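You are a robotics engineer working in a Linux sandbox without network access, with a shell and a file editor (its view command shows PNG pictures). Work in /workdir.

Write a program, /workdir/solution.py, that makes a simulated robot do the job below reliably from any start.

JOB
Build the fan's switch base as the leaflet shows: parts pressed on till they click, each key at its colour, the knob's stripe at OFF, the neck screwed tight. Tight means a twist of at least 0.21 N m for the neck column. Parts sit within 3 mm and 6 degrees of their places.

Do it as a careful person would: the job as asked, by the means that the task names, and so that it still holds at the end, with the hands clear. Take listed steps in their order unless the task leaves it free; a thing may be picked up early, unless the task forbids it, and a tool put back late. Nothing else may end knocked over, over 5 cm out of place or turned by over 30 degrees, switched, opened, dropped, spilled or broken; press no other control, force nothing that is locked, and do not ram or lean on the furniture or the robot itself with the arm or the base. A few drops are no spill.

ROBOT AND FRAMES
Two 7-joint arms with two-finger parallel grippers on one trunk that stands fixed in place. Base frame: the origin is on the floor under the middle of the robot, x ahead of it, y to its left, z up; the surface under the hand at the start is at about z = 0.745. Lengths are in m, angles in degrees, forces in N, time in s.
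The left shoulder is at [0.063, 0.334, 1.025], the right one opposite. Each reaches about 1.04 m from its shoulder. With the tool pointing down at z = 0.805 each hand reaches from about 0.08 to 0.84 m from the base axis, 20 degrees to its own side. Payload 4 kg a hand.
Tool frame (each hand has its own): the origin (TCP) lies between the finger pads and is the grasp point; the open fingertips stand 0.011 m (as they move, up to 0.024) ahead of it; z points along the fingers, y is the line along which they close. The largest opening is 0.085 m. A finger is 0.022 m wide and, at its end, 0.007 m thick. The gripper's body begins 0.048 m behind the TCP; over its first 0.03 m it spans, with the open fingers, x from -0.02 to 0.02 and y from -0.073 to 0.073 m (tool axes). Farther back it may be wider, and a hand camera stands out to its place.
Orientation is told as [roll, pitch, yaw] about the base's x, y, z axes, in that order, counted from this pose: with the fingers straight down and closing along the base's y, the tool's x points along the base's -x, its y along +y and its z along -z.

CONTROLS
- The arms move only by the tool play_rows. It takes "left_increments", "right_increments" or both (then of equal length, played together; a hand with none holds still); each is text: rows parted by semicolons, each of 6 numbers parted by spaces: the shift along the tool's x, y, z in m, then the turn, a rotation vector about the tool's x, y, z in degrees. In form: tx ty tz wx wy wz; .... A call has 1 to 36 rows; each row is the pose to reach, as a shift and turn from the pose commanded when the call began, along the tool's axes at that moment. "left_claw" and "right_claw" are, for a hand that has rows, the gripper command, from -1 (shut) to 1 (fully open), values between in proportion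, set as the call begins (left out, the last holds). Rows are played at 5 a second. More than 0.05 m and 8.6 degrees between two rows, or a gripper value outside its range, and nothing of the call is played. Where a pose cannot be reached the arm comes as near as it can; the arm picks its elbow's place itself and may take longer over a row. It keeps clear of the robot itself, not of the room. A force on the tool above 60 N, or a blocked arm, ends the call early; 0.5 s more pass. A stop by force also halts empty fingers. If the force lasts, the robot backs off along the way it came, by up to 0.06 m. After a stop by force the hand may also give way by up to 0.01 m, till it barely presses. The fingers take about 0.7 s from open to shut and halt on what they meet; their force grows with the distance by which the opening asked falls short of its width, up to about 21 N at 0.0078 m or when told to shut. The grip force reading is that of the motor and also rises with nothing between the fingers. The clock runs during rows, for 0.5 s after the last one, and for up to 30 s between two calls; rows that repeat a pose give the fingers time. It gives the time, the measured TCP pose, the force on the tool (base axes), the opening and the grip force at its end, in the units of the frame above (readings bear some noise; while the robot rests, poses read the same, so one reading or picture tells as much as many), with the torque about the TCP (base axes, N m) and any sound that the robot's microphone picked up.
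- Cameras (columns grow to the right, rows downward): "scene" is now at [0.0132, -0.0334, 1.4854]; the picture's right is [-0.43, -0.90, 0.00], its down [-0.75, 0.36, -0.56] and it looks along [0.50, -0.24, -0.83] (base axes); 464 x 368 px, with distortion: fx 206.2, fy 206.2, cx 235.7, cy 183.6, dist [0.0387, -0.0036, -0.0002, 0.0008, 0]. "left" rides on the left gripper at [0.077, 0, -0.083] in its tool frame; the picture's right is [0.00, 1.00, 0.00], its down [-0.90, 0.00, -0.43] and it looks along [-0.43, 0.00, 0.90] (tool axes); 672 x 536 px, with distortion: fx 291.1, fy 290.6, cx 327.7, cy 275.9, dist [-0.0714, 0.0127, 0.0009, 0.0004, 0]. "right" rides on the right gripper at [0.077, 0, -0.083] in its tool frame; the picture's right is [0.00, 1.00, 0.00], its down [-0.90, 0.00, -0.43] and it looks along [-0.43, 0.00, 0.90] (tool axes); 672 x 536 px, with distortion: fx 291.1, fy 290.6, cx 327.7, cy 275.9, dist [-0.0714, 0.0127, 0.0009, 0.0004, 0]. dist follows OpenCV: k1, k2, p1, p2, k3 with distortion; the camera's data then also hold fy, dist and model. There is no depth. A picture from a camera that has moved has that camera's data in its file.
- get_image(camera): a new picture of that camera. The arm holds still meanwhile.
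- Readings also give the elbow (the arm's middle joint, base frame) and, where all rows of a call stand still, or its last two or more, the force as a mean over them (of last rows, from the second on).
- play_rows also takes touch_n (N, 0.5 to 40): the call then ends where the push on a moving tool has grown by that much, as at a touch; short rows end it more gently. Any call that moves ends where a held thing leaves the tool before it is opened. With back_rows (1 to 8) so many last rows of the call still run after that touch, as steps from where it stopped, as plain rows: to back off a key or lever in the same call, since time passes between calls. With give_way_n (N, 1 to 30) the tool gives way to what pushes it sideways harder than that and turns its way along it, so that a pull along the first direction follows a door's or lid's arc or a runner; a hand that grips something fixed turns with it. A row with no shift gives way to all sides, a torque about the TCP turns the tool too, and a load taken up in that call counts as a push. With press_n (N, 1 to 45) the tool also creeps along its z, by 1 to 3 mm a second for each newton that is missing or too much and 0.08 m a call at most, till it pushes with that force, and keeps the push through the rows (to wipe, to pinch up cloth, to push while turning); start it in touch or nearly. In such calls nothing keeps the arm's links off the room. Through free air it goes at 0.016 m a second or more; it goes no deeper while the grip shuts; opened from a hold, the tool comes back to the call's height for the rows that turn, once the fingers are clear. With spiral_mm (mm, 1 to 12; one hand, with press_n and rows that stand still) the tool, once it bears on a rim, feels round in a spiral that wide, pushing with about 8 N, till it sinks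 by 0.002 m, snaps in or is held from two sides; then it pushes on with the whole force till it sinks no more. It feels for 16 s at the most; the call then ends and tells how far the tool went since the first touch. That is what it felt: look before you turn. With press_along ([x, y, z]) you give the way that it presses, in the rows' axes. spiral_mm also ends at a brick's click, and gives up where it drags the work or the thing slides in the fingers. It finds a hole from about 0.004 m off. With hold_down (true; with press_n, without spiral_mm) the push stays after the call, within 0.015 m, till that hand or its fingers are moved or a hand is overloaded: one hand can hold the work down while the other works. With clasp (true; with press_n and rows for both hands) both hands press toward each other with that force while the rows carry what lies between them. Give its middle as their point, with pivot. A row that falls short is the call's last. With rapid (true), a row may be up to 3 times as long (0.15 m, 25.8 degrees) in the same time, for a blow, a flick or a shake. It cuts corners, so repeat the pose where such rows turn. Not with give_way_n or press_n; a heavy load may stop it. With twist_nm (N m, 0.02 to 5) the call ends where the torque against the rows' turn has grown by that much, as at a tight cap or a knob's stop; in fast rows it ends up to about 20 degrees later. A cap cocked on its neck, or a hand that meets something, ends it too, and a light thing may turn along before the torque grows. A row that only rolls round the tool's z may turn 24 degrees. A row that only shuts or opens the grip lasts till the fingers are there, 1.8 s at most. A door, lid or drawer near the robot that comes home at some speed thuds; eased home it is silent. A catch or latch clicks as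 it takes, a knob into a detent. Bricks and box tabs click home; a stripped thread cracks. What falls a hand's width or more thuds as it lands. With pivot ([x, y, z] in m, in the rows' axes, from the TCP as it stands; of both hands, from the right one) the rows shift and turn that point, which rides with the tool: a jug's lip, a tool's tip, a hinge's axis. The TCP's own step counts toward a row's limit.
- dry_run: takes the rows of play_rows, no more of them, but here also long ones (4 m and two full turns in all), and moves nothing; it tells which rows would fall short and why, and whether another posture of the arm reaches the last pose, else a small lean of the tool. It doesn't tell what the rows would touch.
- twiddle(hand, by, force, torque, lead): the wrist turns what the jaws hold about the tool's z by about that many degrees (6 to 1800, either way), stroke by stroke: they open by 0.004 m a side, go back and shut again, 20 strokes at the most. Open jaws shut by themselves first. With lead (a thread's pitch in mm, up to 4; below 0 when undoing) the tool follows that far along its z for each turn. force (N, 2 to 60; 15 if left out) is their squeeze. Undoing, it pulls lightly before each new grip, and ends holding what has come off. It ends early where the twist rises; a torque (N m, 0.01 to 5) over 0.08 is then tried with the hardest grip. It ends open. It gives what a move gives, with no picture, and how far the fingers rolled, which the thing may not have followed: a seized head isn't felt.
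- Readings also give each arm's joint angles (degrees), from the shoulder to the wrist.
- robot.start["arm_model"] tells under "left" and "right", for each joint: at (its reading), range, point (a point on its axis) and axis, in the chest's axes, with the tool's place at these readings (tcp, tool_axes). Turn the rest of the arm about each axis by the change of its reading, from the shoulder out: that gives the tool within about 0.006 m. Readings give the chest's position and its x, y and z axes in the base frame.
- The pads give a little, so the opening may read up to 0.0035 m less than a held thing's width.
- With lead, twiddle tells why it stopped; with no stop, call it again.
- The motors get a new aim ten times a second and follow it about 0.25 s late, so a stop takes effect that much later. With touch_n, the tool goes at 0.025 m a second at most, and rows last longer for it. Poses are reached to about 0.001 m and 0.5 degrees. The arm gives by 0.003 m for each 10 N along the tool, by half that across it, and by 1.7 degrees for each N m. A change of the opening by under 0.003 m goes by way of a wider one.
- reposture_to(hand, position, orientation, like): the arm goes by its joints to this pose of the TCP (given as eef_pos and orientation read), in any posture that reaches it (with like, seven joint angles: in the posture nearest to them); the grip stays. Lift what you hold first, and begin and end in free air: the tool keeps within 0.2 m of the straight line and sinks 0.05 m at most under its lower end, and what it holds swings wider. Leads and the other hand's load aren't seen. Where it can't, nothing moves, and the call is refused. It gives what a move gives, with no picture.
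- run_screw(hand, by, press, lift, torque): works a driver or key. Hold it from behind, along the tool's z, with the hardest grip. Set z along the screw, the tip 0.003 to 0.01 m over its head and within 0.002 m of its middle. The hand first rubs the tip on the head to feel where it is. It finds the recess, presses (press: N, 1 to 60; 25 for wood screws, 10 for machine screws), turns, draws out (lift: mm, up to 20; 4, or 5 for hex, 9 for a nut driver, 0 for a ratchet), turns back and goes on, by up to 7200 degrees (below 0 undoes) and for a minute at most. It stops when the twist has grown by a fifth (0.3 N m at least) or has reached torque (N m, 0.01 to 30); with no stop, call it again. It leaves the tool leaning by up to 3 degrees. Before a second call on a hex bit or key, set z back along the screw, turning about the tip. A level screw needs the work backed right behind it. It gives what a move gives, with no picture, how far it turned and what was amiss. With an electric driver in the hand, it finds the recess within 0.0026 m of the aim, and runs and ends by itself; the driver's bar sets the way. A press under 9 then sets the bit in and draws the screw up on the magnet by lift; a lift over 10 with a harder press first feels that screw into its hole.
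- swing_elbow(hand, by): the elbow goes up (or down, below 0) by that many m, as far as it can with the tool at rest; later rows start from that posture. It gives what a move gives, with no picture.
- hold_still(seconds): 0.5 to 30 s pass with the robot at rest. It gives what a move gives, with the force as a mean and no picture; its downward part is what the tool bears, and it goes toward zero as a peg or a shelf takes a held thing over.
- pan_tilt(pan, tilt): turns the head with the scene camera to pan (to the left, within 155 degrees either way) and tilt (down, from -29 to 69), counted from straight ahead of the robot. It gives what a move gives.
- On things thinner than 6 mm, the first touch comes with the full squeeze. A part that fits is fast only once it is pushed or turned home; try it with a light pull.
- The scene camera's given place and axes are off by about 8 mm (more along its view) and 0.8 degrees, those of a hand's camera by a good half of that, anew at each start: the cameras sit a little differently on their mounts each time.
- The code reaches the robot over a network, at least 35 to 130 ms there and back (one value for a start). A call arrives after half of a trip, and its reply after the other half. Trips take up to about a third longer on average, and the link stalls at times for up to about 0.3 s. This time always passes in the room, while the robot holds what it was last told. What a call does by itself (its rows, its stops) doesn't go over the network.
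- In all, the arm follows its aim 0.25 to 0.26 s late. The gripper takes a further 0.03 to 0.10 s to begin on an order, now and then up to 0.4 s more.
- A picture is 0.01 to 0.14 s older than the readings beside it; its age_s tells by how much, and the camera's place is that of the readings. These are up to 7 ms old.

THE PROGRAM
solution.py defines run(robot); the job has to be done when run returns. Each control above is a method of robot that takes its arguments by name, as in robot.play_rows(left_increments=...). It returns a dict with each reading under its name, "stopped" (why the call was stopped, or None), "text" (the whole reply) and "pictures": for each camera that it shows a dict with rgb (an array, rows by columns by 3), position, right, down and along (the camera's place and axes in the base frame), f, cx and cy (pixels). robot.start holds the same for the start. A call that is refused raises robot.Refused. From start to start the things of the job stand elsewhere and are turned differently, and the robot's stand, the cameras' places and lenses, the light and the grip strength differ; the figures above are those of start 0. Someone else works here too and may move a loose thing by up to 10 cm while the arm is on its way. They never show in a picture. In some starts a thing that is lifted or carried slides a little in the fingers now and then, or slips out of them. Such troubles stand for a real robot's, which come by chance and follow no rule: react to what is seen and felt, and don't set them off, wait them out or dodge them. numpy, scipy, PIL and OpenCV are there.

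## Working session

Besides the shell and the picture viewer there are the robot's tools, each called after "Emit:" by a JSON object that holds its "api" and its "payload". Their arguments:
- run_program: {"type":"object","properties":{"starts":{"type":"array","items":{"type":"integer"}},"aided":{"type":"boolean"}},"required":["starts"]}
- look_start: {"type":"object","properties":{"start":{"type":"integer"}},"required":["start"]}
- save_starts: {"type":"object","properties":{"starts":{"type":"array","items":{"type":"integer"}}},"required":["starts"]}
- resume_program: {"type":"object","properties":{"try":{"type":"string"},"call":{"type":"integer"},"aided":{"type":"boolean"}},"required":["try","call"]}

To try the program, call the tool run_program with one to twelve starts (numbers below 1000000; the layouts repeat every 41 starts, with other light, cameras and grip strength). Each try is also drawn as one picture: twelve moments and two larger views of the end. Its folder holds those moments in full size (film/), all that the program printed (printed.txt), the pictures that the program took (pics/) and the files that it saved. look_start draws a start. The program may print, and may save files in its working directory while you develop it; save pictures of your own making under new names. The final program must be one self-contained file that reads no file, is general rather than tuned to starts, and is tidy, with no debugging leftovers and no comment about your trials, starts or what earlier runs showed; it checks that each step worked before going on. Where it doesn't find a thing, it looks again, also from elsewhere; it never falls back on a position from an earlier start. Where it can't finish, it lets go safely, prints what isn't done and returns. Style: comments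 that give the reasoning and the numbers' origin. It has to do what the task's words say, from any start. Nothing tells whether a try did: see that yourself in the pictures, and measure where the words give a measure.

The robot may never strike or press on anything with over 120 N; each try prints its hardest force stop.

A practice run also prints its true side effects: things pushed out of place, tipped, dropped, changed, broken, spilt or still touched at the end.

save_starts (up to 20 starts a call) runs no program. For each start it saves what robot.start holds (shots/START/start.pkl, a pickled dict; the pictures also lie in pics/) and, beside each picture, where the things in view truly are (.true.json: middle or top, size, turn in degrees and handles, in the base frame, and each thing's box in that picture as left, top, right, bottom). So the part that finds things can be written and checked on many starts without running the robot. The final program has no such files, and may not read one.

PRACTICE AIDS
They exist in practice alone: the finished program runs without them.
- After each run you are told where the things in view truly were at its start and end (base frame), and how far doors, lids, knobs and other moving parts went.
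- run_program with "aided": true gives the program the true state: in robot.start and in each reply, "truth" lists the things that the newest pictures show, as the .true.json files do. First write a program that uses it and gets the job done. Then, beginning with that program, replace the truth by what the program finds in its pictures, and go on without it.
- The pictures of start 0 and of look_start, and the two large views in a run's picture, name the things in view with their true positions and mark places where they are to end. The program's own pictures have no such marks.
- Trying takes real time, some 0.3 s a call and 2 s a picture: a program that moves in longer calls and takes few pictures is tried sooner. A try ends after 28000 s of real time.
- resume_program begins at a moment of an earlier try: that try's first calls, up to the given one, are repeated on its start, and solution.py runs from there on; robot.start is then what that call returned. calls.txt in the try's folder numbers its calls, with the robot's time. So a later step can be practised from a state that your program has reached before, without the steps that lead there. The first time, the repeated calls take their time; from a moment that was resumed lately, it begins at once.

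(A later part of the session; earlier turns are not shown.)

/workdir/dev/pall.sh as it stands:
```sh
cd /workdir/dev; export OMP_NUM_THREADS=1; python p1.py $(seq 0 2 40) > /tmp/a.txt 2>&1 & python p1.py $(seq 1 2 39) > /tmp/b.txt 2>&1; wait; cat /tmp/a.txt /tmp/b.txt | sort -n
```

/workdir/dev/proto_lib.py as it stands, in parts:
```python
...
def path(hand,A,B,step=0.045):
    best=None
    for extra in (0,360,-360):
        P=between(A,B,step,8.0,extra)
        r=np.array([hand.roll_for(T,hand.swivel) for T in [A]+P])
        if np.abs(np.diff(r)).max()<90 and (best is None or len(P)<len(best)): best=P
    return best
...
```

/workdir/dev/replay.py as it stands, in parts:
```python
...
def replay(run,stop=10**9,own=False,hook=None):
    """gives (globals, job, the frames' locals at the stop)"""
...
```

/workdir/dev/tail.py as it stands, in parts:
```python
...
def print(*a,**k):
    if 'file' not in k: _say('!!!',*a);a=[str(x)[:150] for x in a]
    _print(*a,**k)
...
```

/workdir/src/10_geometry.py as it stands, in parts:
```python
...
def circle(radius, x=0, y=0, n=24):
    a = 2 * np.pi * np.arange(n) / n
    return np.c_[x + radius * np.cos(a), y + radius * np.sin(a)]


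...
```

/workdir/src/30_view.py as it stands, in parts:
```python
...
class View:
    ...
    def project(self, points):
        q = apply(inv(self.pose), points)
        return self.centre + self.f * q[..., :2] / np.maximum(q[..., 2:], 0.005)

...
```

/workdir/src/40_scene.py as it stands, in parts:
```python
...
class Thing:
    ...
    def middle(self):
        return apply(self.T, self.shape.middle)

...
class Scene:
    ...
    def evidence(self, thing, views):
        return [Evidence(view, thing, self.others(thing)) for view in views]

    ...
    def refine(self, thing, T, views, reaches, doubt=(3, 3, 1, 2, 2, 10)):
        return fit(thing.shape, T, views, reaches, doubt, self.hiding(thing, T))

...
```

```bash
cd /workdir; cat src/60_plan.py; cat dev/tail.py; cat dev/replay.py
```

```text
# ----------------------------------------------------------------------------------------------
# Planning: room for the hand, routes, viewpoints and grasps
# ----------------------------------------------------------------------------------------------
SOFT = 0.015            # cloth gives way, so the hand may come this much closer to it than to hard things


@functools.lru_cache(maxsize=None)
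def gripper_planes(opening_mm, links=True):
    solids = [solid for group in gripper(opening_mm)[::1 if links else 2] for solid in group]
    corners = np.vstack([solid.corners * [1, side, 1] for solid in solids for side in (1, -1)])
    return np.vstack([s.normals for s in solids]).T.astype(np.float32), np.concatenate([s.offsets for s in solids]), corners


def hand_distance(T, opening, points, links=True):
    """How far the hand at T keeps from the nearest of these points; 0.03 m stands for any more."""
    q = apply(inv(T), points)
    q[:, 1] = np.abs(q[:, 1])
    q = q[(q[:, 2] < 0.055) & (q[:, 1] < 0.11) & (np.abs(q[:, 0] - 0.02) < 0.11)].astype(np.float32)
    normals, offsets, _ = gripper_planes(round(opening / MM), links)
    return (q @ normals - offsets).reshape(len(q), len(offsets) // 6, 6).max(2).min(initial=0.03)


class Room:
    """The obstacles of a scene, but for the things `left_out`, as points."""

    def __init__(self, scene, *left_out):
        self.scene = scene
        points = np.vstack([apply(thing.T, thing.shape.cloud) for thing in scene.others(*left_out)] + [np.zeros((0, 3))])
        points = points[np.argsort(-points[:, 2])]          # the hand comes from above: keep the top of each 2.5 mm column
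        self.points = points[np.unique(np.round(points[:, :2] / 0.0025) @ [1, 4096], return_index=True)[1]]

    def beside(self, T, opening):
        """The hand's distance from the things on the bench."""
        return min(hand_distance(T, opening, self.points), hand_distance(T, opening, self.scene.cloth) + SOFT)

    def above(self, points):
        return (points[:, 2] - self.scene.floor(points[:, :2], 3 * MM)).min()

    def under(self, T, opening):
        """The hand's height above the bench and the board."""
        return self.above(apply(T, gripper_planes(round(opening / MM))[2]))

    def around(self, shape, T):
        """A carried part's distance from the things on the bench."""
        q = apply(inv(T), np.vstack([self.points, self.scene.cloth - SOFT * EZ]))
        return shape.distance(q[np.linalg.norm(q - shape.middle, axis=1) < shape.radius + 0.03]).min(initial=0.03)

    def free(self, T, opening, load=None, held_at=None):
        room = min(self.beside(T, opening), self.under(T, opening))
        if load:
            room = min(room, self.around(load.shape, T @ held_at), self.above(apply(T @ held_at, load.shape.rough)))
        return room


def route(hand, room, goal, opening):
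    """Rows from the hand's aim to the goal: the straight way, lifted where it has to be to keep 22 mm
    from everything. A carried part stays low like this, and cannot fall far."""
    start, way = hand.aim, hand.way(hand.aim, goal)
    if way is None:
        raise Trouble("the arm has no way to there")
    way = [start] + way

    def free(T):
        return room.free(T, opening, hand.load, hand.held_at)

    def raised(T, z):
        return hand.drawn_in(shifted(T, EZ * (z - T[2, 3])))

    ends, heights = [(T, free(T)) for T in (start, goal)], []
    for T in way:
        wanted = min([0.022] + [max(own, 0) + 0.25 * gap(T, end) - 0.002 for end, own in ends])
        heights.append(next((z for z in T[2, 3] + np.arange(0, 0.35, 0.01) if free(raised(T, z)) >= wanted or T is start), None))
    if None in heights:
        raise Trouble("the way is blocked")
    needs = np.where(np.array(heights) > [T[2, 3] for T in way], heights, 0)
    needs = np.maximum(needs, np.maximum(np.r_[needs[1:], 0], np.r_[0, needs[:-1]]))       # rise a row early, sink a row late
    needs = np.minimum(np.maximum.accumulate(needs), np.maximum.accumulate(needs[::-1])[::-1])
    corners = [start] + [raised(T, max(z, T[2, 3])) for T, z in zip(way, needs)] + [goal]
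    rows = []
    for A, B in zip(corners, corners[1:]):      # the arm rounds corners off, the less the slower it goes
        rows += between(A, B, 0.045 if np.linalg.norm((B - A)[:2, 3]) > 0.01 else 0.02) if gap(A, B) > 0.1 * MM else []
    return rows[:-1] + [halfway(([start] + rows)[-2], goal), goal] if rows else [goal]


def viewpoint(hand, scene, place, size, sight, left_out=()):
    """A tool pose from which the camera sees what is within `size` of a place from near by, as far as
    may be along `sight`."""
    room, near = Room(scene, hand.load), max(0.17, 2.1 * size)
    around = np.vstack([at_height(place[:2] + circle(0.4 * min(size, 0.05), n=6), place[2]), place])
    options = []
    for fingers in [-EZ] + [leaning(toward, lean) for toward in range(0, 360, 30) for lean in (15, 30, 45)]:
        for yaw in range(0, 360, 30):
            R = tool_axes(yaw, fingers)
            cost = angle(R @ CAMERA_AIM, sight) / 15 + np.arccos(np.clip((np.sum(R * hand.aim[:3, :3]) - 1) / 2, -1, 1))
            options += [(cost + 5 * (far - 1), viewing(place, near * far, R)) for far in (1, 1.25, 1.6, 2.1)]
    for _, T in sorted(options, key=lambda option: option[0]):
        if hand.reaches(T, 3) and room.free(T, hand.width if hand.load else OPEN, hand.load, hand.held_at) > 0.022:
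            eye = apply(T, CAMERA_AT)
            hidden = [other.shape.blocks(apply(inv(other.T), around), apply(inv(other.T), eye)) for other in scene.others(*left_out)]
            if np.any(hidden + [np.zeros(len(around), bool)], 0).sum() <= 1 and hand.way(hand.aim, T):
                return T
    raise Trouble("no place to look from")


class Grasp:
    """A way to take a part: the tool's pose in the part's frame, and where the part is then to go.
    That is its seat (in the foot's frame), or else a `rest` on the bench for a better grasp."""

    def __init__(self, grip, tool, cost, seat=None, rest=UPRIGHT, skew=0):
        self.grip, self.tool, self.cost, self.seat, self.rest, self.skew = grip, tool, cost, seat, rest, skew
        self.opening = OPEN

    def at(self, T):
        return T @ self.tool

    def way_up(self, T):
        """The direction nearest to straight up in which the open fingers can leave the part."""
        closing = self.at(T)[:3, 1]
        return unit(EZ - closing[2] * closing)


PAD_SHIFTS = grid((-8, -10), (8.1, 15), 1.0).reshape(-1, 2) * MM        # along the tool's x and z, from a face's centre


def pad_places(scene, part, grip, axes, R, rest=None):
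    """Where the pads can lie on a grip's faces with the tool's axes R (in the part's frame), as
    (cost, tool pose). The fingertips stay off the bench. Put down in a `rest`, the part should
    meet the bench before they do, or at least be let go from no more than 5 mm above it."""
    face = grip.face @ axes.T @ R
    covered = (np.abs(face[:, 0] - PAD_SHIFTS[:, :1]) < 0.011) & (np.abs(PAD_SHIFTS[:, 1:] - face[:, 2] - 0.016) < 0.016)
    hold = np.minimum(covered.mean(1) / grip.ample, 0.85)
    lever = np.abs(covered @ grip.face[:, 1]) / np.maximum(covered.sum(1), 1)
    cost = 6 * (0.85 - hold) + 200 * lever + 60 * np.abs(PAD_SHIFTS[:, 0]) + 5 * PAD_SHIFTS[:, 1]
    tips = grip.centre + PAD_SHIFTS @ R[:, ::2].T
    corners = tips[:, None] + rectangle(-0.011, 0.011, -grip.width / 2 - 0.014, grip.width / 2 + 0.014) @ R[:, :2].T
    lying = apply(part.T, corners)
    good = (hold > 0.25) & ((lying[..., 2] - scene.floor(lying[..., :2], 3 * MM)).min(1) > 1.7 * MM)
    good &= corners[..., 2].min(1) >= max(grip.lowest, part.lowest if rest is None else -1) - 1e-6
    if rest is not None:
        beneath = (part.shape.corners @ rest[2]).min() - (corners @ rest[2]).min(1)
        good, cost = good & (beneath < 5 * MM), cost + 600 * np.maximum(beneath + 1.5 * MM, 0)
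    places = []
    while good.any() and len(places) < 4:       # the best, and three that are shallower
        i = np.flatnonzero(good)[cost[good].argmin()]
        places.append((cost[i], pose(tips[i] - fingertip(grip.width) * R[:, 2], R)))
        good &= PAD_SHIFTS[:, 1] < PAD_SHIFTS[i, 1] - 1.5 * MM
    return places


def grasps(hand, scene, part, foot, skews):
    """All grasps that the arm reaches, with a cost that does not yet know of obstacles. Only with the
    fingers straight down the part can it go to its seat. A part that has fallen over, or is so far
    off that the hand must lean, is first put down near by. A `skew` turns the fingers off its faces."""
    up, present = part.T[2, :3], part.resting(part.T)
    for (grip, axes), lean, skew in itertools.product(part.holds(), [-52, -8, 8, 52, *range(-180, 180, 15)], skews):
        closing, fingers = turn(up, skew) @ axes[:, 0], turn(up, skew) @ turn(axes[:, 0], lean) @ -EZ
        slant = angle(fingers, -up)
        for side in (1, -1) if slant < 65 else ():
            R = np.c_[np.cross(side * closing, fingers), side * closing, fingers]
            rough = part.T @ pose(grip.centre - 0.02 * fingers, R)
            if not hand.reaches(shifted(rough, 0.01 * unit(-hand.to_wrist(rough))), 0):
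                continue
            bend, roll = hand.wrist_angles(rough)
            cost = slant / 60 + abs(skew) / 8 + max(20 - bend, 0) / 5 + abs(roll - hand.wrist_angles(hand.aim)[1]) / 400
            if part.shape is PANEL:         # closed across the hub's offset, the panel would swing down in the fingers
                cost += 6 * closing[0] ** 2
            if lean == skew == 0:
                for (extra, tool), seat in itertools.product(pad_places(scene, part, grip, axes, R), part.seats()):
                    if hand.reaches(part.T @ tool) and hand.reaches(shifted(foot @ seat @ tool, EZ * (part.catch + 0.008))):
                        yield Grasp(grip, tool, cost + extra + abs(hand.wrist_angles(foot @ seat @ tool)[1] - roll) / 400, seat=seat)
            better = turn(closing, -90 * np.sign(lean)) if present is OVERTURNED else UPRIGHT       # a quarter turn at a time
            for rest, delay in {0: (better, 5), int(present is not better): (present, 5 if present is better else 14)}.values():
                if angle(rest @ fingers, -EZ) < 65 and (rest is present or not skew):
                    for extra, tool in pad_places(scene, part, grip, axes, R, rest):
                        hand_low = (apply(tool, gripper_planes(round(grip.width / MM))[2]) @ rest[2]).min()
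                        if hand.reaches(part.T @ tool) and hand_low > (part.shape.corners @ rest[2]).min() - 5 * MM:
                            yield Grasp(grip, tool, cost + extra + delay + angle(rest @ fingers, -EZ) / 60, rest=rest, skew=skew)


def crowding(room, ample):
    """What it costs to have this little room; below a fifth of `ample` it is out of the question."""
    return 8 * max(1 - room / ample, 0) ** 2 if room > 0.2 * ample else np.inf


def room_to_take(room, part, grasp, opening):
    T, up = grasp.at(part.T), grasp.way_up(part.T)
    own = hand_distance(grasp.tool, opening, part.shape.cloud, links=False)
    if own < 0.5 * MM or room.under(T, opening) < 1.2 * MM:
        return -1.0
    return min(room.beside(shifted(T, up * h), opening) for h in (0, 0.015))


def choose_grasp(hand, scene, part, foot):
    """The grasp with the best hold and the most room, at the part and at its seat. Narrower fingers
    need less room, but a better aim. Skewed grasps are weighed only if the square ones are poor, and
    one that may brush a neighbour (the hand's model is a little too big) only if there is no other."""
    room, best, lowest = Room(scene, part), None, np.inf
    square = (0,), {16: 0, 10: 0.4, 6: 1.5, 4: 3}
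    skewed = (-30, -22, -15, -8, 8, 15, 22, 30), {45: 0, 35: 0.2, 25: 0.4, 16: 1}
    for (skews, spares), slack, poor in ((square, 0, 0), (skewed, 0, 11), (square, 0.004, 99), (skewed, 0.004, 99)):
        for grasp in sorted(grasps(hand, scene, part, foot, skews), key=lambda grasp: grasp.cost) if lowest > poor else ():
            cost = grasp.cost
            if cost < lowest and grasp.seat is not None:
                cost += crowding(room.beside(foot @ grasp.seat @ grasp.tool, grasp.grip.width + 0.004) + 0.001, 0.003)
            for spare, extra in spares.items():
                opening = min(grasp.grip.width + spare * MM, OPEN)
                if cost + extra < lowest:
                    total = cost + extra + crowding(room_to_take(room, part, grasp, opening) + slack, 0.006)
                    if total < lowest and hand.way(hand.aim, grasp.at(part.T)):
                        best, lowest, grasp.opening = grasp, total, opening
    if best is None:
        raise Trouble(f"no way to take the {part.name}")
    return best


def choose_rest(hand, scene, part, rest):
    """The tool's pose for putting the held part down on a free, flat spot where the hand reaches it
    without leaning. A lying part is laid so that the hand can come at it aslant from its top end."""
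    room, start, opening = Room(scene, part), hand.aim, hand.width + 0.012
    spots = scene.bench[np.abs(np.linalg.norm(scene.bench - hand.shoulder[:2], axis=1) - 0.53) < 0.14 - part.shape.radius / 3]
    flat = np.abs(scene.off_board(spots)[0]) - np.linalg.norm((part.shape.rough - part.shape.middle)[:, :2], axis=1).max()
    space = cKDTree(np.vstack([room.points[:, :2], scene.cloth[:, :2], scene.beyond])).query(spots)[0] - part.shape.radius
    edge = np.where(scene.off_board(spots)[0] > 0, 0.04, 0.015) - flat       # beside the board the fingers need room from it
    cost = 40 * np.maximum(0.06 - space, 0) + 40 * np.maximum(edge, 0) + 3 * np.linalg.norm(spots - start[:2, 3], axis=1)
    good = (flat > 0.012 - part.shape.radius / 4) & (space > 0.02 - part.shape.radius / 5)
    turns = Rotation.from_rotvec(np.radians(np.arange(0, 360, 15))[:, None] * EZ).as_matrix() @ rest

    def can_be_stood_up(T):
        toward = heading(-T[:3, 2])
        tools = [pose(apply(T, part.shape.middle) - 0.012 * leaning(toward, lean), tool_axes(toward + roll, leaning(toward, lean)))
                 for lean, roll in ((30, 0), (60, 180))]
        return all(hand.reaches(tool, 2) and room.beside(tool, OPEN) > 0.008 and room.under(tool, OPEN) > -0.006 for tool in tools)

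    for spot in spots[good][np.argsort(cost[good])][:200]:
        poses = scene.settle(part.shape, turns, np.tile(spot, (len(turns), 1)))
        for T in sorted(poses, key=lambda T: gap(T @ inv(hand.held_at), start)):
            tool, side = T @ inv(hand.held_at), scene.off_board(apply(T, part.shape.rough)[:, :2])[0]
            beneath = max(scene.floor(spot) - apply(tool, gripper_planes(round(opening / MM))[2])[:, 2].min(), 0)
            tool = shifted(tool, EZ * beneath)
            if (min(side.max(), -side.min()) < -0.005 and hand.reaches(tool, 2) and (rest is UPRIGHT or can_be_stood_up(T))
                    and room.under(tool, opening) > -0.1 * MM and room.beside(tool, opening) > 0.008
                    and room.around(part.shape, T) > 0.015 and hand.way(start, tool)):
                return tool
    raise Trouble(f"no room to put the {part.name} down")
# ---------------- practice only: logging ----------------
import pickle as _pk, time as _time, traceback as _tb
np.set_printoptions(precision=1,suppress=True,linewidth=250)
class _Rec:
    def __init__(s,robot):
        s.r=robot;s.Refused=robot.Refused;s.start=robot.start;s.f=open('log.pkl','wb');s.keep('start',{},robot.start,0)
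    def keep(s,n,k,r,t):
        r=dict(r);r['pictures']={c:{a:b for a,b in p.items() if a!='rgb'} for c,p in r.get('pictures',{}).items()};r.pop('text',0)
        _pk.dump((n,k,r,t),s.f);s.f.flush()
    def __getattr__(s,n):
        def call(**k):
            t=_time.time()
            try: out=getattr(s.r,n)(**k)
            except s.Refused as e: s.keep(n,k,{'refused':str(e)},0);raise
            s.keep(n,k,out,_time.time()-t);return out
        return call
_S=dict(f=None,n=0,clock=0,truth={},job=None,pic=0)
_NAME={'iron ballast weight':'weight','top panel':'panel','key switch block':'switch block','clockwork timer':'timer','neck column':'neck','timer knob':'knob','lamp lens':'lens','desk fan foot':'foot'}
def _say(*a): print(f"{_S['n']:3d} {_S['clock']:5.0f}",*a,file=_S['f'],flush=True)
def _vs(th,T=None):
    T=th.T if T is None else T
    if T is None: return 'None'
    m=apply(T,th.shape.middle);txt=f"at {m*1000} yaw {heading(T[:3,0]):.1f} tilt {angle(T[:3,2],EZ):.0f}"
    L=[t for t in _S['truth'] if _NAME.get(t['name'],t['name'])==th.name or (t['name']=='speed key' and th.name.endswith(' key'))]
    if L:
        t=min(L,key=lambda t:np.linalg.norm(t['centre']-m));p=th.period or 1e-9
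        e=(m-t['centre'])*1000
        if th.name=='foot': e=(T[:3,3]-[*t['centre'][:2],t['foot_top_z'][0]])*1000
        txt+=f" | ERR {e} dyaw {(heading(T[:3,0])-t['yaw']+p/2)%p-p/2:.1f} true tilt {t['tilt']}"
    return txt
def _wrap(owner,name,after=None,before=None):
    g=globals();f=g[name] if owner is None else getattr(owner,name)
    def w(*a,**k):
        if before: _say(before(*a,**k))
        t=_time.process_time();r=f(*a,**k);t=_time.process_time()-t
        if after:
            x=after(r,*a,**k)
            if x: _say(x+(f' ({t:.1f}s)' if t>1.5 else ''))
        return r
    if owner is None: g[name]=w
    else: setattr(owner,name,w)
def _call(r,h,control,**k):
    _S['n']+=1;_S['clock']=r.get('clock',_S['clock'])
    if 'truth' in r and control=='get_image': _S['truth']=r['truth']
    if control=='get_image': _S['pic']+=1;return f"  picture {_S['pic']}"
    o={a:b for a,b in k.items() if 'incre' not in a and a!='hand'};rows=k.get(h.name+'_increments','').count(';')+1
    st=(r.get('stopped') or '');st='TOUCH '+st[11:17] if 'as was asked' in st else st[:110]
    ex={a:r[a] for a in ('heard','fingers rolled') if r.get(a)}
    J=h.reading('joint angles')
    return f"  {control[:5]} x{rows} {o or ''} p={h.pose[:3,3]*1000} F={h.reading('force')} w={h.width*1000:.1f} q6,7={J[5]:.0f},{J[6]:.0f} sw={h.swivel:.0f} {st} {ex or ''}".replace('right_claw','claw')
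_wrap(Hand,'call',_call)
_wrap(Scene,'search',lambda r,s,th,v,near=None,within=0:f"    search {th.name} n={len(v)} w={within} -> {r[1]:.2f} {_vs(th,r[0]) if r[0] is not None else None}")
_wrap(Lookout,'spot',lambda r,s,p,v:f"   spot {p.name} same={r} {_vs(p)}")
_wrap(Lookout,'fit_foot',lambda r,s,*a:f"   foot share {r:.2f} {_vs(s.foot)}")
_wrap(Lookout,'get_bearings',lambda r,s:f"bearings mount {s.hand.mount_error[:3,3]*1000} {np.degrees(rotvec(s.hand.mount_error[:3,:3]))} wood {s.hand.wood} foot {_vs(s.foot)} leaflet {s.leaflet.T is not None} cloth {len(s.scene.cloth)} bench {len(s.scene.bench)}")
_wrap(None,'choose_grasp',lambda g,h,s,p,f:f"   grasp {'SEAT' if g.seat is not None else 'UP' if g.rest is UPRIGHT else 'LYING'} w={g.grip.width*1000:.0f} open={g.opening*1000:.0f} lean={angle(g.tool[:3,2],-EZ):.0f} skew={g.skew} cost={g.cost:.1f} tip={(g.tool[:3,3]+fingertip(g.grip.width)*g.tool[:3,2])*1000} room={1000*room_to_take(Room(s,p),p,g,g.opening):.1f}")
_wrap(Job,'assemble',before=lambda j,p:f"=== {p.name}")
for _n in ('take','put_down','seat','finish','back_off','press_home','screw','withdraw','read_key_places'): _wrap(Job,_n,before=lambda *a,_n=_n:f" -- {_n}")
def _hold(r,j,p,g,v):
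    h=j.hand;m=h.held_at@g.tool;T=h.pose@h.held_at
    return f"   hold ok={r} moved {m[:3,3]*1000} {np.degrees(rotvec(m[:3,:3]))} share {fit(p.shape,T,[v.with_load()],(1.5,),(0,)*6)[1]:.2f} {_vs(p,T)}"
_wrap(Job,'check_hold',_hold)
_wrap(Job,'sink',lambda r,j,p,o:f"   sink {r} off {(j.hand.pose[:3,3]-o(0)[:3,3])*1000}")
_wrap(Job,'push',lambda r,j,f:f"   push {r}")
_wrap(Job,'inspect',lambda r,j,p,s:f"   inspect ok apart {1000*p.apart(j.foot.T@s):.1f} {_vs(p)}")
_print=print
def print(*a,**k):
    if 'file' not in k: _say('!!!',*a);a=[str(x)[:150] for x in a]
    _print(*a,**k)
_run=run
def run(robot):
    _S['f']=open('steps.txt','w')
    try: _run(robot if hasattr(type(robot),'replay') else _Rec(robot))
    except Exception: _say(_tb.format_exc());raise
# offline replay of a logged run through the current src:  python replay.py RUN [stop_at_call]
import sys,os,glob,pickle,cv2,numpy as np
from truth import log
def full_log(run):
    L=log(run);P=[f for f in sorted(glob.glob(f'/workdir/runs/{run}/pics/*.png'),key=lambda f:int(os.path.basename(f).split('_')[0])) if not os.path.basename(f).startswith('000')];i=0
    for n,k,r,t in L[1:]:
        for p in r.get('pictures',{}).values():
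            if i<len(P): p['file']=P[i];i+=1
    return L
class End(BaseException): pass
class Replay:
    replay=True
    class Refused(Exception): pass
    def __init__(s,run,stop=10**9): s.L=full_log(run);s.start=s.L[0][2];s.i=0;s.stop=stop
    def __getattr__(s,n):
        def call(**k):
            s.i+=1
            if s.i>=len(s.L) or s.i>s.stop: raise End('end')
            m,kk,r,t=s.L[s.i]
            if m!=n: raise End(f'diverged at {s.i}: {n} vs {m}')
            if 'refused' in r: raise s.Refused(r['refused'])
            r=dict(r);r['pictures']={c:dict(p,rgb=cv2.imread(p['file'])[...,::-1]) for c,p in r['pictures'].items()}
            return r
        return call
def load(own=None):
    g={}
    if own: exec(compile(open(f'/workdir/runs/{own}/solution.py').read(),f'/workdir/runs/{own}/solution.py','exec'),g);return g
    for f in sorted(glob.glob('/workdir/src/*.py'))+['/workdir/dev/tail.py']: exec(compile(open(f).read(),f,'exec'),g)
    return g
def replay(run,stop=10**9,own=False,hook=None):
    """gives (globals, job, the frames' locals at the stop)"""
    g=load(run if own else None);os.makedirs(f'/tmp/rp/{run}',exist_ok=True);g['_S']['f']=open(f'/tmp/rp/{run}/steps.txt','w')
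    if hook: hook(g)
    job=g['Job'](Replay(run,stop));loc={}
    try: job.build()
    except (End,Exception) as e:
        tb=e.__traceback__;print('stopped:',repr(e))
        if not isinstance(e,(End,g['Trouble'])): import traceback;traceback.print_exc()
        while tb: loc[tb.tb_frame.f_code.co_name]=tb.tb_frame.f_locals;tb=tb.tb_next
    return g,job,loc
if __name__=='__main__': replay(sys.argv[1],int(sys.argv[2]) if sys.argv[2:] else 10**9)
```

```bash
cd /workdir; head -c 14000 runs/019_start39/steps.txt | cut -c1-230
```

```text
  1     1   play_ x3  p=[ 487.  -576.  1050.3] F=[ 0.2 -0.2 -0.2] w=85.3 q6,7=83,-139 sw=-16  
  2     5   play_ x15  p=[ 299.3  420.6 1100.4] F=[0.8 1.  0.4] w=85.4 q6,7=84,120 sw=-1  
  3    10   play_ x21 {'claw': 1.0} p=[ 430.8 -532.7 1039.9] F=[ 0.3 -0.1  0.4] w=85.3 q6,7=75,2 sw=0  
  4    10   picture 1
  5    12   play_ x9 {'claw': 1.0} p=[ 474.2 -276.1 1040.4] F=[0.6 0.2 0. ] w=85.3 q6,7=75,-3 sw=5  
  6    12   picture 2
  7    15   play_ x9 {'claw': 1.0} p=[ 361.6  -42.4 1039.2] F=[-0.6  0.  -0.2] w=85.3 q6,7=76,-9 sw=11  
  8    15   picture 3
  9    17   play_ x8 {'claw': 1.0} p=[ 587.6   21.5 1015.5] F=[-0.1 -0.3 -0.2] w=85.3 q6,7=51,-11 sw=15  
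 10    17   picture 4
 11    20   play_ x10 {'claw': 1.0} p=[ 693.5 -268.9 1018.6] F=[ 0.1 -0.3  0.5] w=85.3 q6,7=50,-7 sw=10  
 12    20   picture 5
 13    22   play_ x10 {'claw': 1.0} p=[ 651.4 -574.3 1016.7] F=[0.1 0.7 0.1] w=85.3 q6,7=50,-4 sw=5  
 14    22   picture 6
 14    22     search foot n=6 w=0 -> 0.82 at [ 619.2 -280.4  763.9] yaw 94.1 tilt 0 | ERR [ 6.2 -0.4 -8. ] dyaw 4.1 true tilt 0
 15    26   play_ x12 {'claw': 1.0} p=[ 620.8 -293.8  946.5] F=[-0.3  0.2  0.5] w=85.3 q6,7=76,-72 sw=2  
 16    26   picture 7
 17    30   play_ x13 {'claw': 1.0} p=[ 521.1 -263.3  915.5] F=[-0.1  0.6 -0.1] w=85.3 q6,7=32,-37 sw=4  
 18    30   picture 8
 19    33   play_ x15 {'claw': 1.0} p=[ 620.3 -265.3  947.2] F=[-0.3  0.2 -0.2] w=85.3 q6,7=88,54 sw=18  
 20    33   picture 9
 21    36   play_ x9 {'claw': 1.0} p=[ 564.6 -336.1  899. ] F=[0.3 0.8 0.6] w=85.3 q6,7=48,38 sw=17  
 22    36   picture 10
 22    36     search panel n=10 w=0 -> 0.80 at [ 661.1 -495.1  764.5] yaw -89.9 tilt 0 | ERR [ 0.1 -0.1  0.5] dyaw 0.1 true tilt 0
 22    36     search switch block n=10 w=0 -> 0.78 at [558.3  20.4 775.2] yaw -162.5 tilt 2 | ERR [0.3 0.4 1.2] dyaw -0.5 true tilt 0 (2.0s)
 22    36     search neck n=10 w=0 -> 0.84 at [404.1  -5.7 786.8] yaw -0.1 tilt 1 | ERR [ 0.1  0.3 -0.2] dyaw 0.0 true tilt 0
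 22    36     search weight n=10 w=0 -> 0.83 at [ 574.4 -141.   764.6] yaw 141.1 tilt 1 | ERR [ 0.4  0.  -0.4] dyaw 1.1 true tilt 0 (1.8s)
 22    36     search timer n=10 w=0 -> 0.78 at [549.1 -58.9 775. ] yaw 20.9 tilt 0 | ERR [0.1 0.1 1. ] dyaw -0.1 true tilt 0 (3.5s)
 22    36     search capacitor n=10 w=0 -> 0.72 at [648.8 141.9 753.3] yaw -53.7 tilt 95 | ERR [-2.2 -1.1 -3.7] dyaw -3.7 true tilt 0
 22    36     search red key n=10 w=0 -> 0.82 at [ 491.2 -517.9  761.8] yaw -16.5 tilt 3 | ERR [0.2 0.1 0.8] dyaw -0.5 true tilt 0
 22    36     search white key n=10 w=0 -> 0.84 at [ 495.9 -405.3  761.6] yaw 48.0 tilt 1 | ERR [-0.1 -0.3  0.6] dyaw 0.0 true tilt 0 (1.9s)
 22    36     search yellow key n=10 w=0 -> 0.94 at [ 626.  -609.1  761.7] yaw 96.6 tilt 1 | ERR [ 0.  -0.1  0.7] dyaw -0.4 true tilt 0 (2.2s)
 22    36     search blue key n=10 w=0 -> 0.78 at [ 552.1 -476.8  761.7] yaw 73.0 tilt 3 | ERR [0.1 0.2 0.7] dyaw 0.0 true tilt 0
 22    36     search knob n=10 w=0 -> 0.91 at [713.4 -54.8 762.6] yaw -136.0 tilt 4 | ERR [0.4 0.2 0.6] dyaw -4.0 true tilt 0
 22    36     search lens n=10 w=0 -> 0.87 at [ 443.  -105.2  751. ] yaw 35.4 tilt 89 | ERR [ 1.  -1.2 -1. ] dyaw -0.0 true tilt 0 (1.8s)
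 22    36 bearings mount [-1.3  2.9  3.6] [-0.4  0.3 -0.5] wood [164. 128.  88.] foot at [ 613.1 -280.   785. ] yaw -90.0 tilt 0 | ERR [ 0.1 -0.  -0. ] dyaw -0.0 true tilt 0 leaflet True cloth 820 bench 1703 (22.8s)
 22    36 === weight
 22    36  -- take
 23    59   play_ x6 {'claw': 1.0} p=[ 526.6 -204.   835.3] F=[-0.1 -0.4 -0.5] w=85.3 q6,7=25,27 sw=15  
 24    59   picture 11
 24    59     search weight n=1 w=0.012 -> 0.78 at [ 573.8 -141.1  765.1] yaw 140.3 tilt 0 | ERR [-0.2 -0.1  0.1] dyaw 0.3 true tilt 0
 24    59    spot weight same=True at [ 573.9 -141.1  764.9] yaw 140.2 tilt 0 | ERR [-0.1 -0.1 -0.1] dyaw 0.2 true tilt 0
 24    59    grasp SEAT w=36 open=52 lean=0 skew=0 cost=1.4 tip=[ 0.  0. 12.] room=12.4
 25    61   play_ x5 {'claw': 0.22352941176470598} p=[ 574.8 -140.1  818.8] F=[-0.2 -0.1 -0.2] w=52.2 q6,7=54,17 sw=15  
 26    61   picture 12
 26    61     search weight n=2 w=0.012 -> 0.87 at [ 574.8 -141.7  764.9] yaw 142.3 tilt 1 | ERR [ 0.8 -0.7 -0.1] dyaw 2.3 true tilt 0
 26    61    spot weight same=True at [ 573.9 -141.1  764.8] yaw 140.3 tilt 0 | ERR [-0.1 -0.1 -0.2] dyaw 0.3 true tilt 0
 27    64   play_ x8 {'touch_n': 4} p=[ 573.4 -140.9  789.2] F=[0.8 0.2 0.6] w=52.2 q6,7=50,16 sw=15  
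 28    65   play_ x1 {'claw': -1.0} p=[ 573.8 -141.1  789.6] F=[-1.5 -0.5  1.6] w=35.8 q6,7=50,16 sw=15  
 29    67   play_ x4  p=[ 574.6 -141.   816. ] F=[-0.1 -0.5 -3.5] w=35.8 q6,7=53,17 sw=15  
 29    67  -- seat
 30    70   play_ x12  p=[ 638.9 -234.2  828.6] F=[-0.1  0.2 -3.2] w=35.8 q6,7=59,-13 sw=6  
 31    70   picture 13
 31    70    hold ok=True moved [ 0.1  0.  -0. ] [0. 0. 0.] share 0.67 at [ 639.  -234.2  803.9] yaw 90.0 tilt 0 | ERR [ 0.  -0.2 -0.1] dyaw -0.0 true tilt 0
 31    70    foot share 0.62 at [ 612.8 -280.2  785. ] yaw -90.1 tilt 0 | ERR [-0.2 -0.2 -0. ] dyaw -0.1 true tilt 0
 32    72   play_ x4 {'touch_n': 2.5} p=[ 637.6 -234.   823.4] F=[ 0.2  0.2 -3. ] w=35.8 q6,7=58,-13 sw=6  
 33    75   play_ x15 {'touch_n': 2.5} p=[ 638.7 -234.1  799.5] F=[ 0.6  0.1 -3. ] w=35.8 q6,7=55,-13 sw=6 TOUCH row 14 
 33    75    sink True off [-0.1  0.2 -0.1]
 33    75  -- finish
 34    77   play_ x10 {'touch_n': 12} p=[ 638.8 -234.1  799.5] F=[-0.6  0.  -2.2] w=35.8 q6,7=55,-13 sw=6 TOUCH row 7  
 34    77    push False
 35    78   play_ x1 {'claw': -0.05176470588235316} p=[ 639.  -234.1  799.7] F=[-0.7  0.  -0.4] w=40.7 q6,7=55,-13 sw=6  
 36    79   play_ x4  p=[ 638.4 -232.9  830. ] F=[ 0.2 -0.3 -0.2] w=40.7 q6,7=59,-13 sw=5  
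 37    79   picture 14
 37    79    foot share 0.65 at [ 613.  -280.4  785. ] yaw -90.0 tilt 0 | ERR [-0.  -0.4 -0. ] dyaw -0.0 true tilt 0
 37    79    inspect ok apart 0.2 at [ 639.1 -234.4  774.8] yaw 90.1 tilt 0 | ERR [ 0.1 -0.4 -0.2] dyaw 0.1 true tilt 0
 37    79 === capacitor
 37    79  -- take
 38    83   play_ x14 {'claw': 1.0} p=[571.4 131.3 822.8] F=[ 0.9  0.6 -0.1] w=85.1 q6,7=46,-47 sw=2  
 39    83   picture 15
 39    83     search capacitor n=1 w=0.012 -> 0.67 at [650.5 141.4 751.4] yaw -54.6 tilt 89 | ERR [-0.5 -1.6 -5.6] dyaw -4.6 true tilt 0
 39    83    spot capacitor same=False at [650.8 141.7 751.5] yaw -50.3 tilt 90 | ERR [-0.2 -1.3 -5.5] dyaw -0.3 true tilt 0
 39    83    grasp LYING w=36 open=52 lean=75 skew=0 cost=16.2 tip=[ 0.  -1.9  9. ] room=26.0
 40    86   play_ x7 {'claw': 0.22352941176470598} p=[648.5 139.4 801.2] F=[-0.4  0.   0. ] w=52.5 q6,7=55,-5 sw=13  
 41    86   picture 16
 41    86     search capacitor n=2 w=0.012 -> 0.59 at [652.2 142.9 750.4] yaw 130.2 tilt 89 | ERR [ 1.2 -0.1 -6.6] dyaw 0.2 true tilt 0
 41    86    spot capacitor same=False at [652.5 143.2 749.4] yaw -49.2 tilt 86 | ERR [ 1.5  0.2 -7.6] dyaw 0.8 true tilt 0
 41    86 !!! capacitor: it is no longer where it was
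 41    86  -- back_off
 42    88   play_ x5  p=[647.5 140.3 842.7] F=[-0.3 -0.7 -0.6] w=52.5 q6,7=60,-4 sw=13  
 42    88  -- take
 43    90   play_ x5 {'claw': 1.0} p=[604.1  80.8 818.2] F=[-0.1 -0.7 -0.1] w=85.6 q6,7=45,10 sw=13  
 44    90   picture 17
 44    90     search capacitor n=1 w=0.012 -> 0.63 at [648.9 136.8 751.8] yaw -22.7 tilt 90 | ERR [-2.1 -6.2 -5.2] dyaw 27.3 true tilt 0
 44    90    spot capacitor same=False at [649.2 137.1 751.5] yaw -22.7 tilt 90 | ERR [-1.8 -5.9 -5.5] dyaw 27.3 true tilt 0
 44    90    grasp UP w=36 open=52 lean=60 skew=0 cost=10.7 tip=[ 0.   0.9 10. ] room=2.8
 45    96   play_ x26 {'claw': 0.22352941176470598} p=[645.1 128.2 803.1] F=[-0.2  1.  -1. ] w=52.3 q6,7=37,-116 sw=-5  
 46    96   picture 18
 46    96     search capacitor n=2 w=0.012 -> 0.56 at [644.1 142.2 751.9] yaw -81.2 tilt 91 | ERR [-6.9 -0.8 -5.1] dyaw -31.2 true tilt 0
 46    96    spot capacitor same=False at [643.9 141.9 751.5] yaw -81.7 tilt 90 | ERR [-7.1 -1.1 -5.5] dyaw -31.7 true tilt 0
 46    96 !!! capacitor: it is no longer where it was
 46    96  -- back_off
 47    98   play_ x5  p=[645.6 128.5 843. ] F=[-0.3 -0.6 -0.5] w=52.3 q6,7=41,-119 sw=-5  
 47    98  -- take
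 48   100   play_ x6 {'claw': 1.0} p=[624.  190.4 843.2] F=[-0.2  0.5 -0.5] w=85.5 q6,7=66,-127 sw=-17  
 49   100   picture 19
 49   100     search capacitor n=1 w=0.012 -> 0.62 at [652.2 143.1 751.7] yaw 129.7 tilt 90 | ERR [ 1.2  0.1 -5.3] dyaw -0.3 true tilt 0
 49   100    spot capacitor same=False at [652.2 143.1 751.5] yaw -50.1 tilt 90 | ERR [ 1.2  0.1 -5.5] dyaw -0.1 true tilt 0
 49   100    grasp LYING w=36 open=52 lean=105 skew=0 cost=16.4 tip=[ 0.   1.9 10. ] room=26.4
 50   105   play_ x19 {'claw': 0.22352941176470598} p=[645.6 137.  802.7] F=[ 0.8  0.2 -0.2] w=52.6 q6,7=54,-0 sw=5  
 51   105   picture 20
 51   105     search capacitor n=2 w=0.012 -> 0.54 at [652.7 143.1 750.7] yaw 129.3 tilt 90 | ERR [ 1.7  0.1 -6.3] dyaw -0.7 true tilt 0
 51   105     search capacitor n=1 w=0.13 -> 0.57 at [655.9 143.7 751.6] yaw 105.1 tilt 89 | ERR [ 4.9  0.7 -5.4] dyaw -24.9 true tilt 0
 51   105    spot capacitor same=False at [655.3 143.8 751.5] yaw -73.7 tilt 90 | ERR [ 4.3  0.8 -5.5] dyaw -23.7 true tilt 0
 51   105    grasp LYING w=36 open=52 lean=105 skew=0 cost=16.1 tip=[ 0.   1.9 10. ] room=23.7
 52   108   play_ x7 {'claw': 0.22352941176470598} p=[648.8 141.1 801.9] F=[ 0.1 -0.9  0.3] w=52.6 q6,7=58,-26 sw=-2  
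 53   108   picture 21
 53   108     search capacitor n=3 w=0.012 -> 0.57 at [655.7 142.3 751.8] yaw 99.4 tilt 90 | ERR [ 4.7 -0.7 -5.2] dyaw -30.6 true tilt 0
 53   108    spot capacitor same=True at [655.7 142.3 751.5] yaw -80.6 tilt 90 | ERR [ 4.7 -0.7 -5.5] dyaw -30.6 true tilt 0
 54   110   play_ x8 {'touch_n': 4} p=[647.4 140.6 772.2] F=[0.2 0.4 1.4] w=52.6 q6,7=57,-33 sw=-5  
 55   112   play_ x1 {'claw': -1.0} p=[647.4 140.6 772.5] F=[-0.1  0.4  0.5] w=37.9 q6,7=57,-33 sw=-4  
 56   113   play_ x4  p=[647.6 141.  798.2] F=[ 1.3 -0.2 -0.8] w=37.9 q6,7=59,-33 sw=-4  
 56   113  -- put_down
 57   117   play_ x19  p=[425.6 144.3 785.2] F=[ 0.4 -0.5 -0.2] w=37.9 q6,7=55,78 sw=29  
 58   120   play_ x12 {'touch_n': 2} p=[426.3 143.9 772.5] F=[ 0.7 -0.1 -0.1] w=37.9 q6,7=53,78 sw=30 TOUCH row 8  
 59   121   play_ x1 {'claw': 0.2211764705882353} p=[426.2 143.9 772.5] F=[-0.2  0.3 -0.4] w=52.3 q6,7=53,78 sw=29  
 60   122   play_ x4  p=[426.8 144.3 802.7] F=[0.2 0.4 0. ] w=52.3 q6,7=57,78 sw=29  
 60   122  -- take
 61   124   play_ x5 {'claw': 1.0} p=[472.   98.8 826.6] F=[0.5 0.  0.2] w=85.1 q6,7=44,91 sw=29  
 62   126   swing x1 {'by': 0.2} p=[472.1  98.8 826.6] F=[-0.4 -0.5 -0.2] w=85.1 q6,7=41,112 sw=9  
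 63   126   picture 22
 63   126     search capacitor n=1 w=0.012 -> 0.56 at [424.2 146.7 751.2] yaw -104.5 tilt 91 | ERR [ 0.2  0.7 -5.8] dyaw -0.5 true tilt 0
 63   126    spot capacitor same=False at [424.1 146.8 751.5] yaw 74.6 tilt 90 | ERR [ 0.1  0.8 -5.5] dyaw -1.4 true tilt 0
 63   126    grasp UP w=36 open=52 lean=60 skew=0 cost=10.5 tip=[ 0.  -0.9 10. ] room=30.0
 64   128   play_ x8 {'claw': 0.22352941176470598} p=[415.1 150.1 803.1] F=[-0.7 -0.4  0.2] w=52.4 q6,7=45,83 sw=-14  
 65   128   picture 23
 65   128     search capacitor n=2 w=0.012 -> 0.62 at [429.1 144.3 753. ] yaw 74.8 tilt 87 | ERR [ 5.1 -1.7 -4. ] dyaw -1.2 true tilt 0
 65   128    spot capacitor same=False at [429.2 144.6 753.3] yaw 74.8 tilt 86 | ERR [ 5.2 -1.4 -3.7] dyaw -1.2 true tilt 0
 65   128 !!! capacitor: it is no longer where it was
 65   128  -- back_off
 66   130   play_ x5  p=[414.1 149.5 843.3] F=[ 0.5 -0.5 -0.3] w=52.4 q6,7=49,85 sw=-12  
 66   130  -- take
 67   132   play_ x7 {'claw': 1.0} p=[469.1  95.1 836.9] F=[-1.2 -0.4  0.9] w=85.2 q6,7=34,107 sw=5  
 68   132   picture 24
 68   132     search capacitor n=1 w=0.012 -> 0.78 at [421.  146.  751.5] yaw -104.8 tilt 92 | ERR [-3.   0.  -5.5] dyaw -0.8 true tilt 0
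 68   132    spot capacitor same=False at [421.1 146.8 751.5] yaw 75.4 tilt 90 | ERR [-2.9  0.8 -5.5] dyaw -0.6 true tilt 0
 68   132    grasp UP w=36 open=52 lean=60 skew=0 cost=10.4 tip=[ 0.  -0.9 10. ] room=30.0
 69   135   play_ x7 {'claw': 0.22352941176470598} p=[412.1 149.2 803. ] F=[0. 0. 0.] w=52.3 q6,7=44,84 sw=-15  
 70   135   picture 25
 70   135     search capacitor n=2 w=0.012 -> 0.75 at [421.6 146.3 751.6] yaw -107.6 tilt 91 | ERR [-2.4  0.3 -5.4] dyaw -3.6 true tilt 0
 70   135    spot capacitor same=True at [421.3 146.6 751.5] yaw 74.5 tilt 90 | ERR [-2.7  0.6 -5.5] dyaw -1.5 true tilt 0
 71   137   play_ x8 {'touch_n': 4} p=[412.3 148.7 773.3] F=[0.4 1.1 0.6] w=52.3 q6,7=42,82 sw=-16  
 72   138   play_ x1 {'claw': -1.0} p=[412.3 148.7 773.2] F=[-0.4 -0.2  0.3] w=36.1 q6,7=42,82 sw=-16  
 73   140   play_ x4  p=[411.8 149.6 797.7] F=[-0.6 -0.1 -0.9] w=36.1 q6,7=44,83 sw=-15  
 73   140  -- put_down
 74   146   play_ x29  p=[404.2 164.4 780.2] F=[ 0.8  0.6 -1.3] w=36.1 q6,7=96,-106 sw=-75  
 75   149   play_ x12 {'touch_n': 2} p=[404.5 165.5 766. ] F=[ 0.4 -1.1  1.4] w=36.1 q6,7=96,-107 sw=-74 TOUCH row 9  
 76   150   play_ x1 {'claw': 0.1788235294117646} p=[404.5 165.4 765.9] F=[ 0.5 -0.3  0.7] w=50.0 q6,7=96,-107 sw=-74  
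 77   151   play_ x4  p=[405.  165.5 801.9] F=[0.6 0.8 0.2] w=50.0 q6,7=97,-105 sw=-73  
 77   151  -- take
 78   155   play_ x10 {'claw': 1.0} p=[350.  169.6 831.9] F=[-0.5 -0.2  0.9] w=84.8 q6,7=37,-79 sw=-19  
 79   155   picture 26
 79   155     search capacitor n=1 w=0.012 -> 0.78 at [418.5 149.5 751.9] yaw 43.3 tilt 90 | ERR [ 2.5 -4.5  0.9] dyaw -1.7 true tilt 90
 79   155    spot capacitor same=False at [418.8 149.6 751.5] yaw -136.0 tilt 90 | ERR [ 2.8 -4.4  0.5] dyaw -1.0 true tilt 90
 79   155    grasp UP w=36 open=52 lean=60 skew=0 cost=10.4 tip=[ 0.  -0.9 10. ] room=20.8
 80   157   play_ x8 {'claw': 0.22352941176470598} p=[424.5 143.7 803. ] F=[0.2 0.7 0.7] w=52.2 q6,7=63,-60 sw=-4  
 81   157   picture 27
 81   157     search capacitor n=2 w=0.012 -> 0.70 at [419.5 149.9 750.9] yaw 44.6 tilt 88 | ERR [ 3.5 -4.1 -0.1] dyaw -0.4 true tilt 90
 81   157    spot capacitor same=True at [419.6
```

```bash
cd /workdir; cat dev/lib.py; cat dev/sheet.py; ls runs/019_start39/pics | head -50
```

```text
import sys,glob,time
from truth import *
for f in sorted(glob.glob('/workdir/src/*.py')): exec(compile(open(f).read(),f,'exec'))
np.set_printoptions(precision=2,suppress=True,linewidth=180)
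class H:
    def __init__(s): s.mount_error=np.eye(4)
def oldmask(v):
    m=np.ones(v.free.shape,np.uint8)
    cv2.fillPoly(m,[np.array([[0,420],[150,385],[195,330],[270,330],[275,400],[235,520],[490,520],[440,400],[445,330],[520,330],[570,385],[720,420],[720,584],[0,584]])],0)
    v.free&=m>0
def alltruth(run):
    out={}
    for n,k,r,t in log(run):
        for t in r.get('truth',[]): out.setdefault((t['name'],tuple(np.round(t['centre'],2))),t)
    return list(out.values())
def draw(v,sh,T,size=500,rad=None,gamma=0.7,others=(),reach=2,show=True):
    c=apply(T,sh.middle);u=v.project(c);z=apply(inv(v.pose),c)[2];r=(rad or sh.radius*1.2)*v.f/z;k=size/(2*r)
    M=np.array([[-k,0,size/2+k*u[0]],[0,-k,size/2+k*u[1]]])
    a=cv2.warpAffine(v.rgb[...,::-1].copy(),M,(size,size),flags=cv2.INTER_CUBIC);a=(255*(a/255.)**gamma).astype(np.uint8)
    if show:
        idx,P,g,r,w=match_edges(v,sh,T,reach,others)
        for p,rr,ww in zip(v.project(P)@M[:,:2].T+M[:,2],r,w):
            cv2.circle(a,tuple(int(round(x*8)) for x in p),8,(0,255,0) if abs(rr)<0.6 and ww>0.3 else (0,0,255),-1,cv2.LINE_AA,3)
    return a
def best(V,sh,T,n):
    c=apply(T,sh.middle);L=[v for v in V if v.shows(v.project(apply(T,sh.corners))).mean()>0.8]
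    return sorted(L,key=lambda v:np.linalg.norm(v.pose[:3,3]-c))[:n]
RUNS=[f'017_start{s}' for s in (7,9,11,12,13,16,20,22,25,26,30,31)]
def tool_of(v):
    R=v.told[:3,:3];c,s=np.cos(np.radians(25.5)),np.sin(np.radians(25.5))
    return v.told@inv(pose([0.0769,0,-0.0831],np.array([[0,1,0],[-c,0,-s],[-s,0,c]]).T))
def hand_points(T,w):
    f,l,b=gripper(round(w/MM));return [apply(T,s.corners*[1,m,1]) for s in f+l+b[:1] for m in (1,-1)]
import sys
from truth import *
run=sys.argv[1]
P=pics(run,'right')+pics(run,'scene')
ims=[]
for p in P:
    a=cv2.resize(p['rgb'][...,::-1].copy(),(504,402),interpolation=cv2.INTER_AREA)
    ims.append(a)
while len(ims)%4: ims.append(np.zeros_like(ims[0]))
cv2.imwrite(sys.argv[2],np.vstack([np.hstack(ims[i:i+4]) for i in range(0,len(ims),4)]))
000_left.json
000_left.png
000_right.json
000_right.png
000_scene.json
000_scene.png
005_right.json
005_right.png
007_right.json
007_right.png
010_right.json
010_right.png
012_right.json
012_right.png
014_right.json
014_right.png
017_right.json
017_right.png
020_right.json
020_right.png
022_right.json
022_right.png
025_right.json
025_right.png
027_right.json
027_right.png
030_right.json
030_right.png
032_right.json
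032_right.png
038_right.json
038_right.png
046_right.json
046_right.png
049_right.json
049_right.png
051_right.json
051_right.png
055_right.json
055_right.png
058_right.json
058_right.png
061_right.json
061_right.png
064_right.json
064_right.png
066_right.json
066_right.png
079_right.json
079_right.png
```

```bash
cd /workdir; cat > dev/dbg.py <<'EOF'
# helpers on top of replay: views with truth
import sys,os
os.environ['OMP_NUM_THREADS']='1'
from replay import *
import numpy as np,cv2
from scipy.spatial.transform import Rotation
def go(run,stop=10**9,own=True):
    V=[None]
    def hook(g):
        f=g['Hand'].picture
        def picture(s):
            v=f(s);v.truth=g['_S']['truth'];v.call=g['_S']['n'];v.tool=s.pose;v.width=s.width;V.append(v);return v
        g['Hand'].picture=picture
    g,job,loc=replay(run,stop,own,hook)
    return g,job,loc,V
def draw(g,v,sh,T,size=400,rad=None,gamma=0.6,others=(),reach=2,show=True,at=None):
    c=g['apply'](T,sh.middle) if at is None else at;u=v.project(c);z=g['apply'](g['inv'](v.pose),c)[2];r=(rad or sh.radius*1.3)*v.f/z;k=size/(2*r)
    M=np.array([[-k,0,size/2+k*u[0]],[0,-k,size/2+k*u[1]]])
    a=cv2.warpAffine(v.rgb[...,::-1].copy(),M,(size,size),flags=cv2.INTER_CUBIC);a=(255*(a/255.)**gamma).astype(np.uint8)
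    if show:
        idx,P,gg,r,w=g['match_edges'](v,sh,T,reach,others)
        for p,rr,ww in zip(v.project(P)@M[:,:2].T+M[:,2],r,w):
            cv2.circle(a,tuple(int(round(x*8)) for x in p),10,(0,255,0) if abs(rr)<0.6 and ww>0.3 else (0,0,255),-1,cv2.LINE_AA,3)
    return a
def tile(ims,n,f):
    ims=list(ims)
    while len(ims)%n: ims.append(np.zeros_like(ims[0]))
    cv2.imwrite(f,np.vstack([np.hstack(ims[i:i+n]) for i in range(0,len(ims),n)]))
def upright(g,t,sh):
    return g['pose'](np.array(t['centre'])-[0,0,sh.middle[2]],g['turn']([0,0,1],t['yaw']))
EOF
cat > /tmp/a.py <<'EOF'
import sys;sys.path.insert(0,'/workdir/dev')
from dbg import *
g,job,loc,V=go('019_start39',69)
sh=g['CAPACITOR'];ims=[];ims2=[];cap=job.inside[1]
for i in (15,16,17,19,22):
    v=V[i];t=[t for t in v.truth if 'capac' in t['name']][0];print(t)
    T=upright(g,t,sh);ims.append(draw(g,v,sh,T,show=False));ims2.append(draw(g,v,sh,T))
    print(g['score'](job.scene.evidence(cap,[v]),T[None]),job.scene.refine(cap,T,[v],(3,2,1.5,1.5))[1])
tile(ims+ims2,5,'/tmp/a.png')
EOF
python /tmp/a.py
```

```text
capacitor: it is no longer where it was
capacitor: it is no longer where it was
capacitor: it is no longer where it was
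stopped: End('end')
{'name': 'capacitor', 'centre': [0.651, 0.143, 0.757], 'size': [0.036, 0.013, 0.024], 'yaw': -50.0, 'tilt': 0, 'foot_top_z': [0.745, 0.769]}
[0.4] 0.6090495448169201
{'name': 'capacitor', 'centre': [0.651, 0.143, 0.757], 'size': [0.036, 0.013, 0.024], 'yaw': -50.0, 'tilt': 0, 'foot_top_z': [0.745, 0.769]}
[0.3] 0.671317108943377
{'name': 'capacitor', 'centre': [0.651, 0.143, 0.757], 'size': [0.036, 0.013, 0.024], 'yaw': -50.0, 'tilt': 0, 'foot_top_z': [0.745, 0.769]}
[0.3] 0.5423128261965352
{'name': 'capacitor', 'centre': [0.651, 0.143, 0.757], 'size': [0.036, 0.013, 0.024], 'yaw': -50.0, 'tilt': 0, 'foot_top_z': [0.745, 0.769]}
[0.4] 0.7028300542464753
{'name': 'capacitor', 'centre': [0.424, 0.146, 0.757], 'size': [0.036, 0.013, 0.024], 'yaw': 76.0, 'tilt': 0, 'foot_top_z': [0.745, 0.769]}
[0.3] 0.5918422963636705
```

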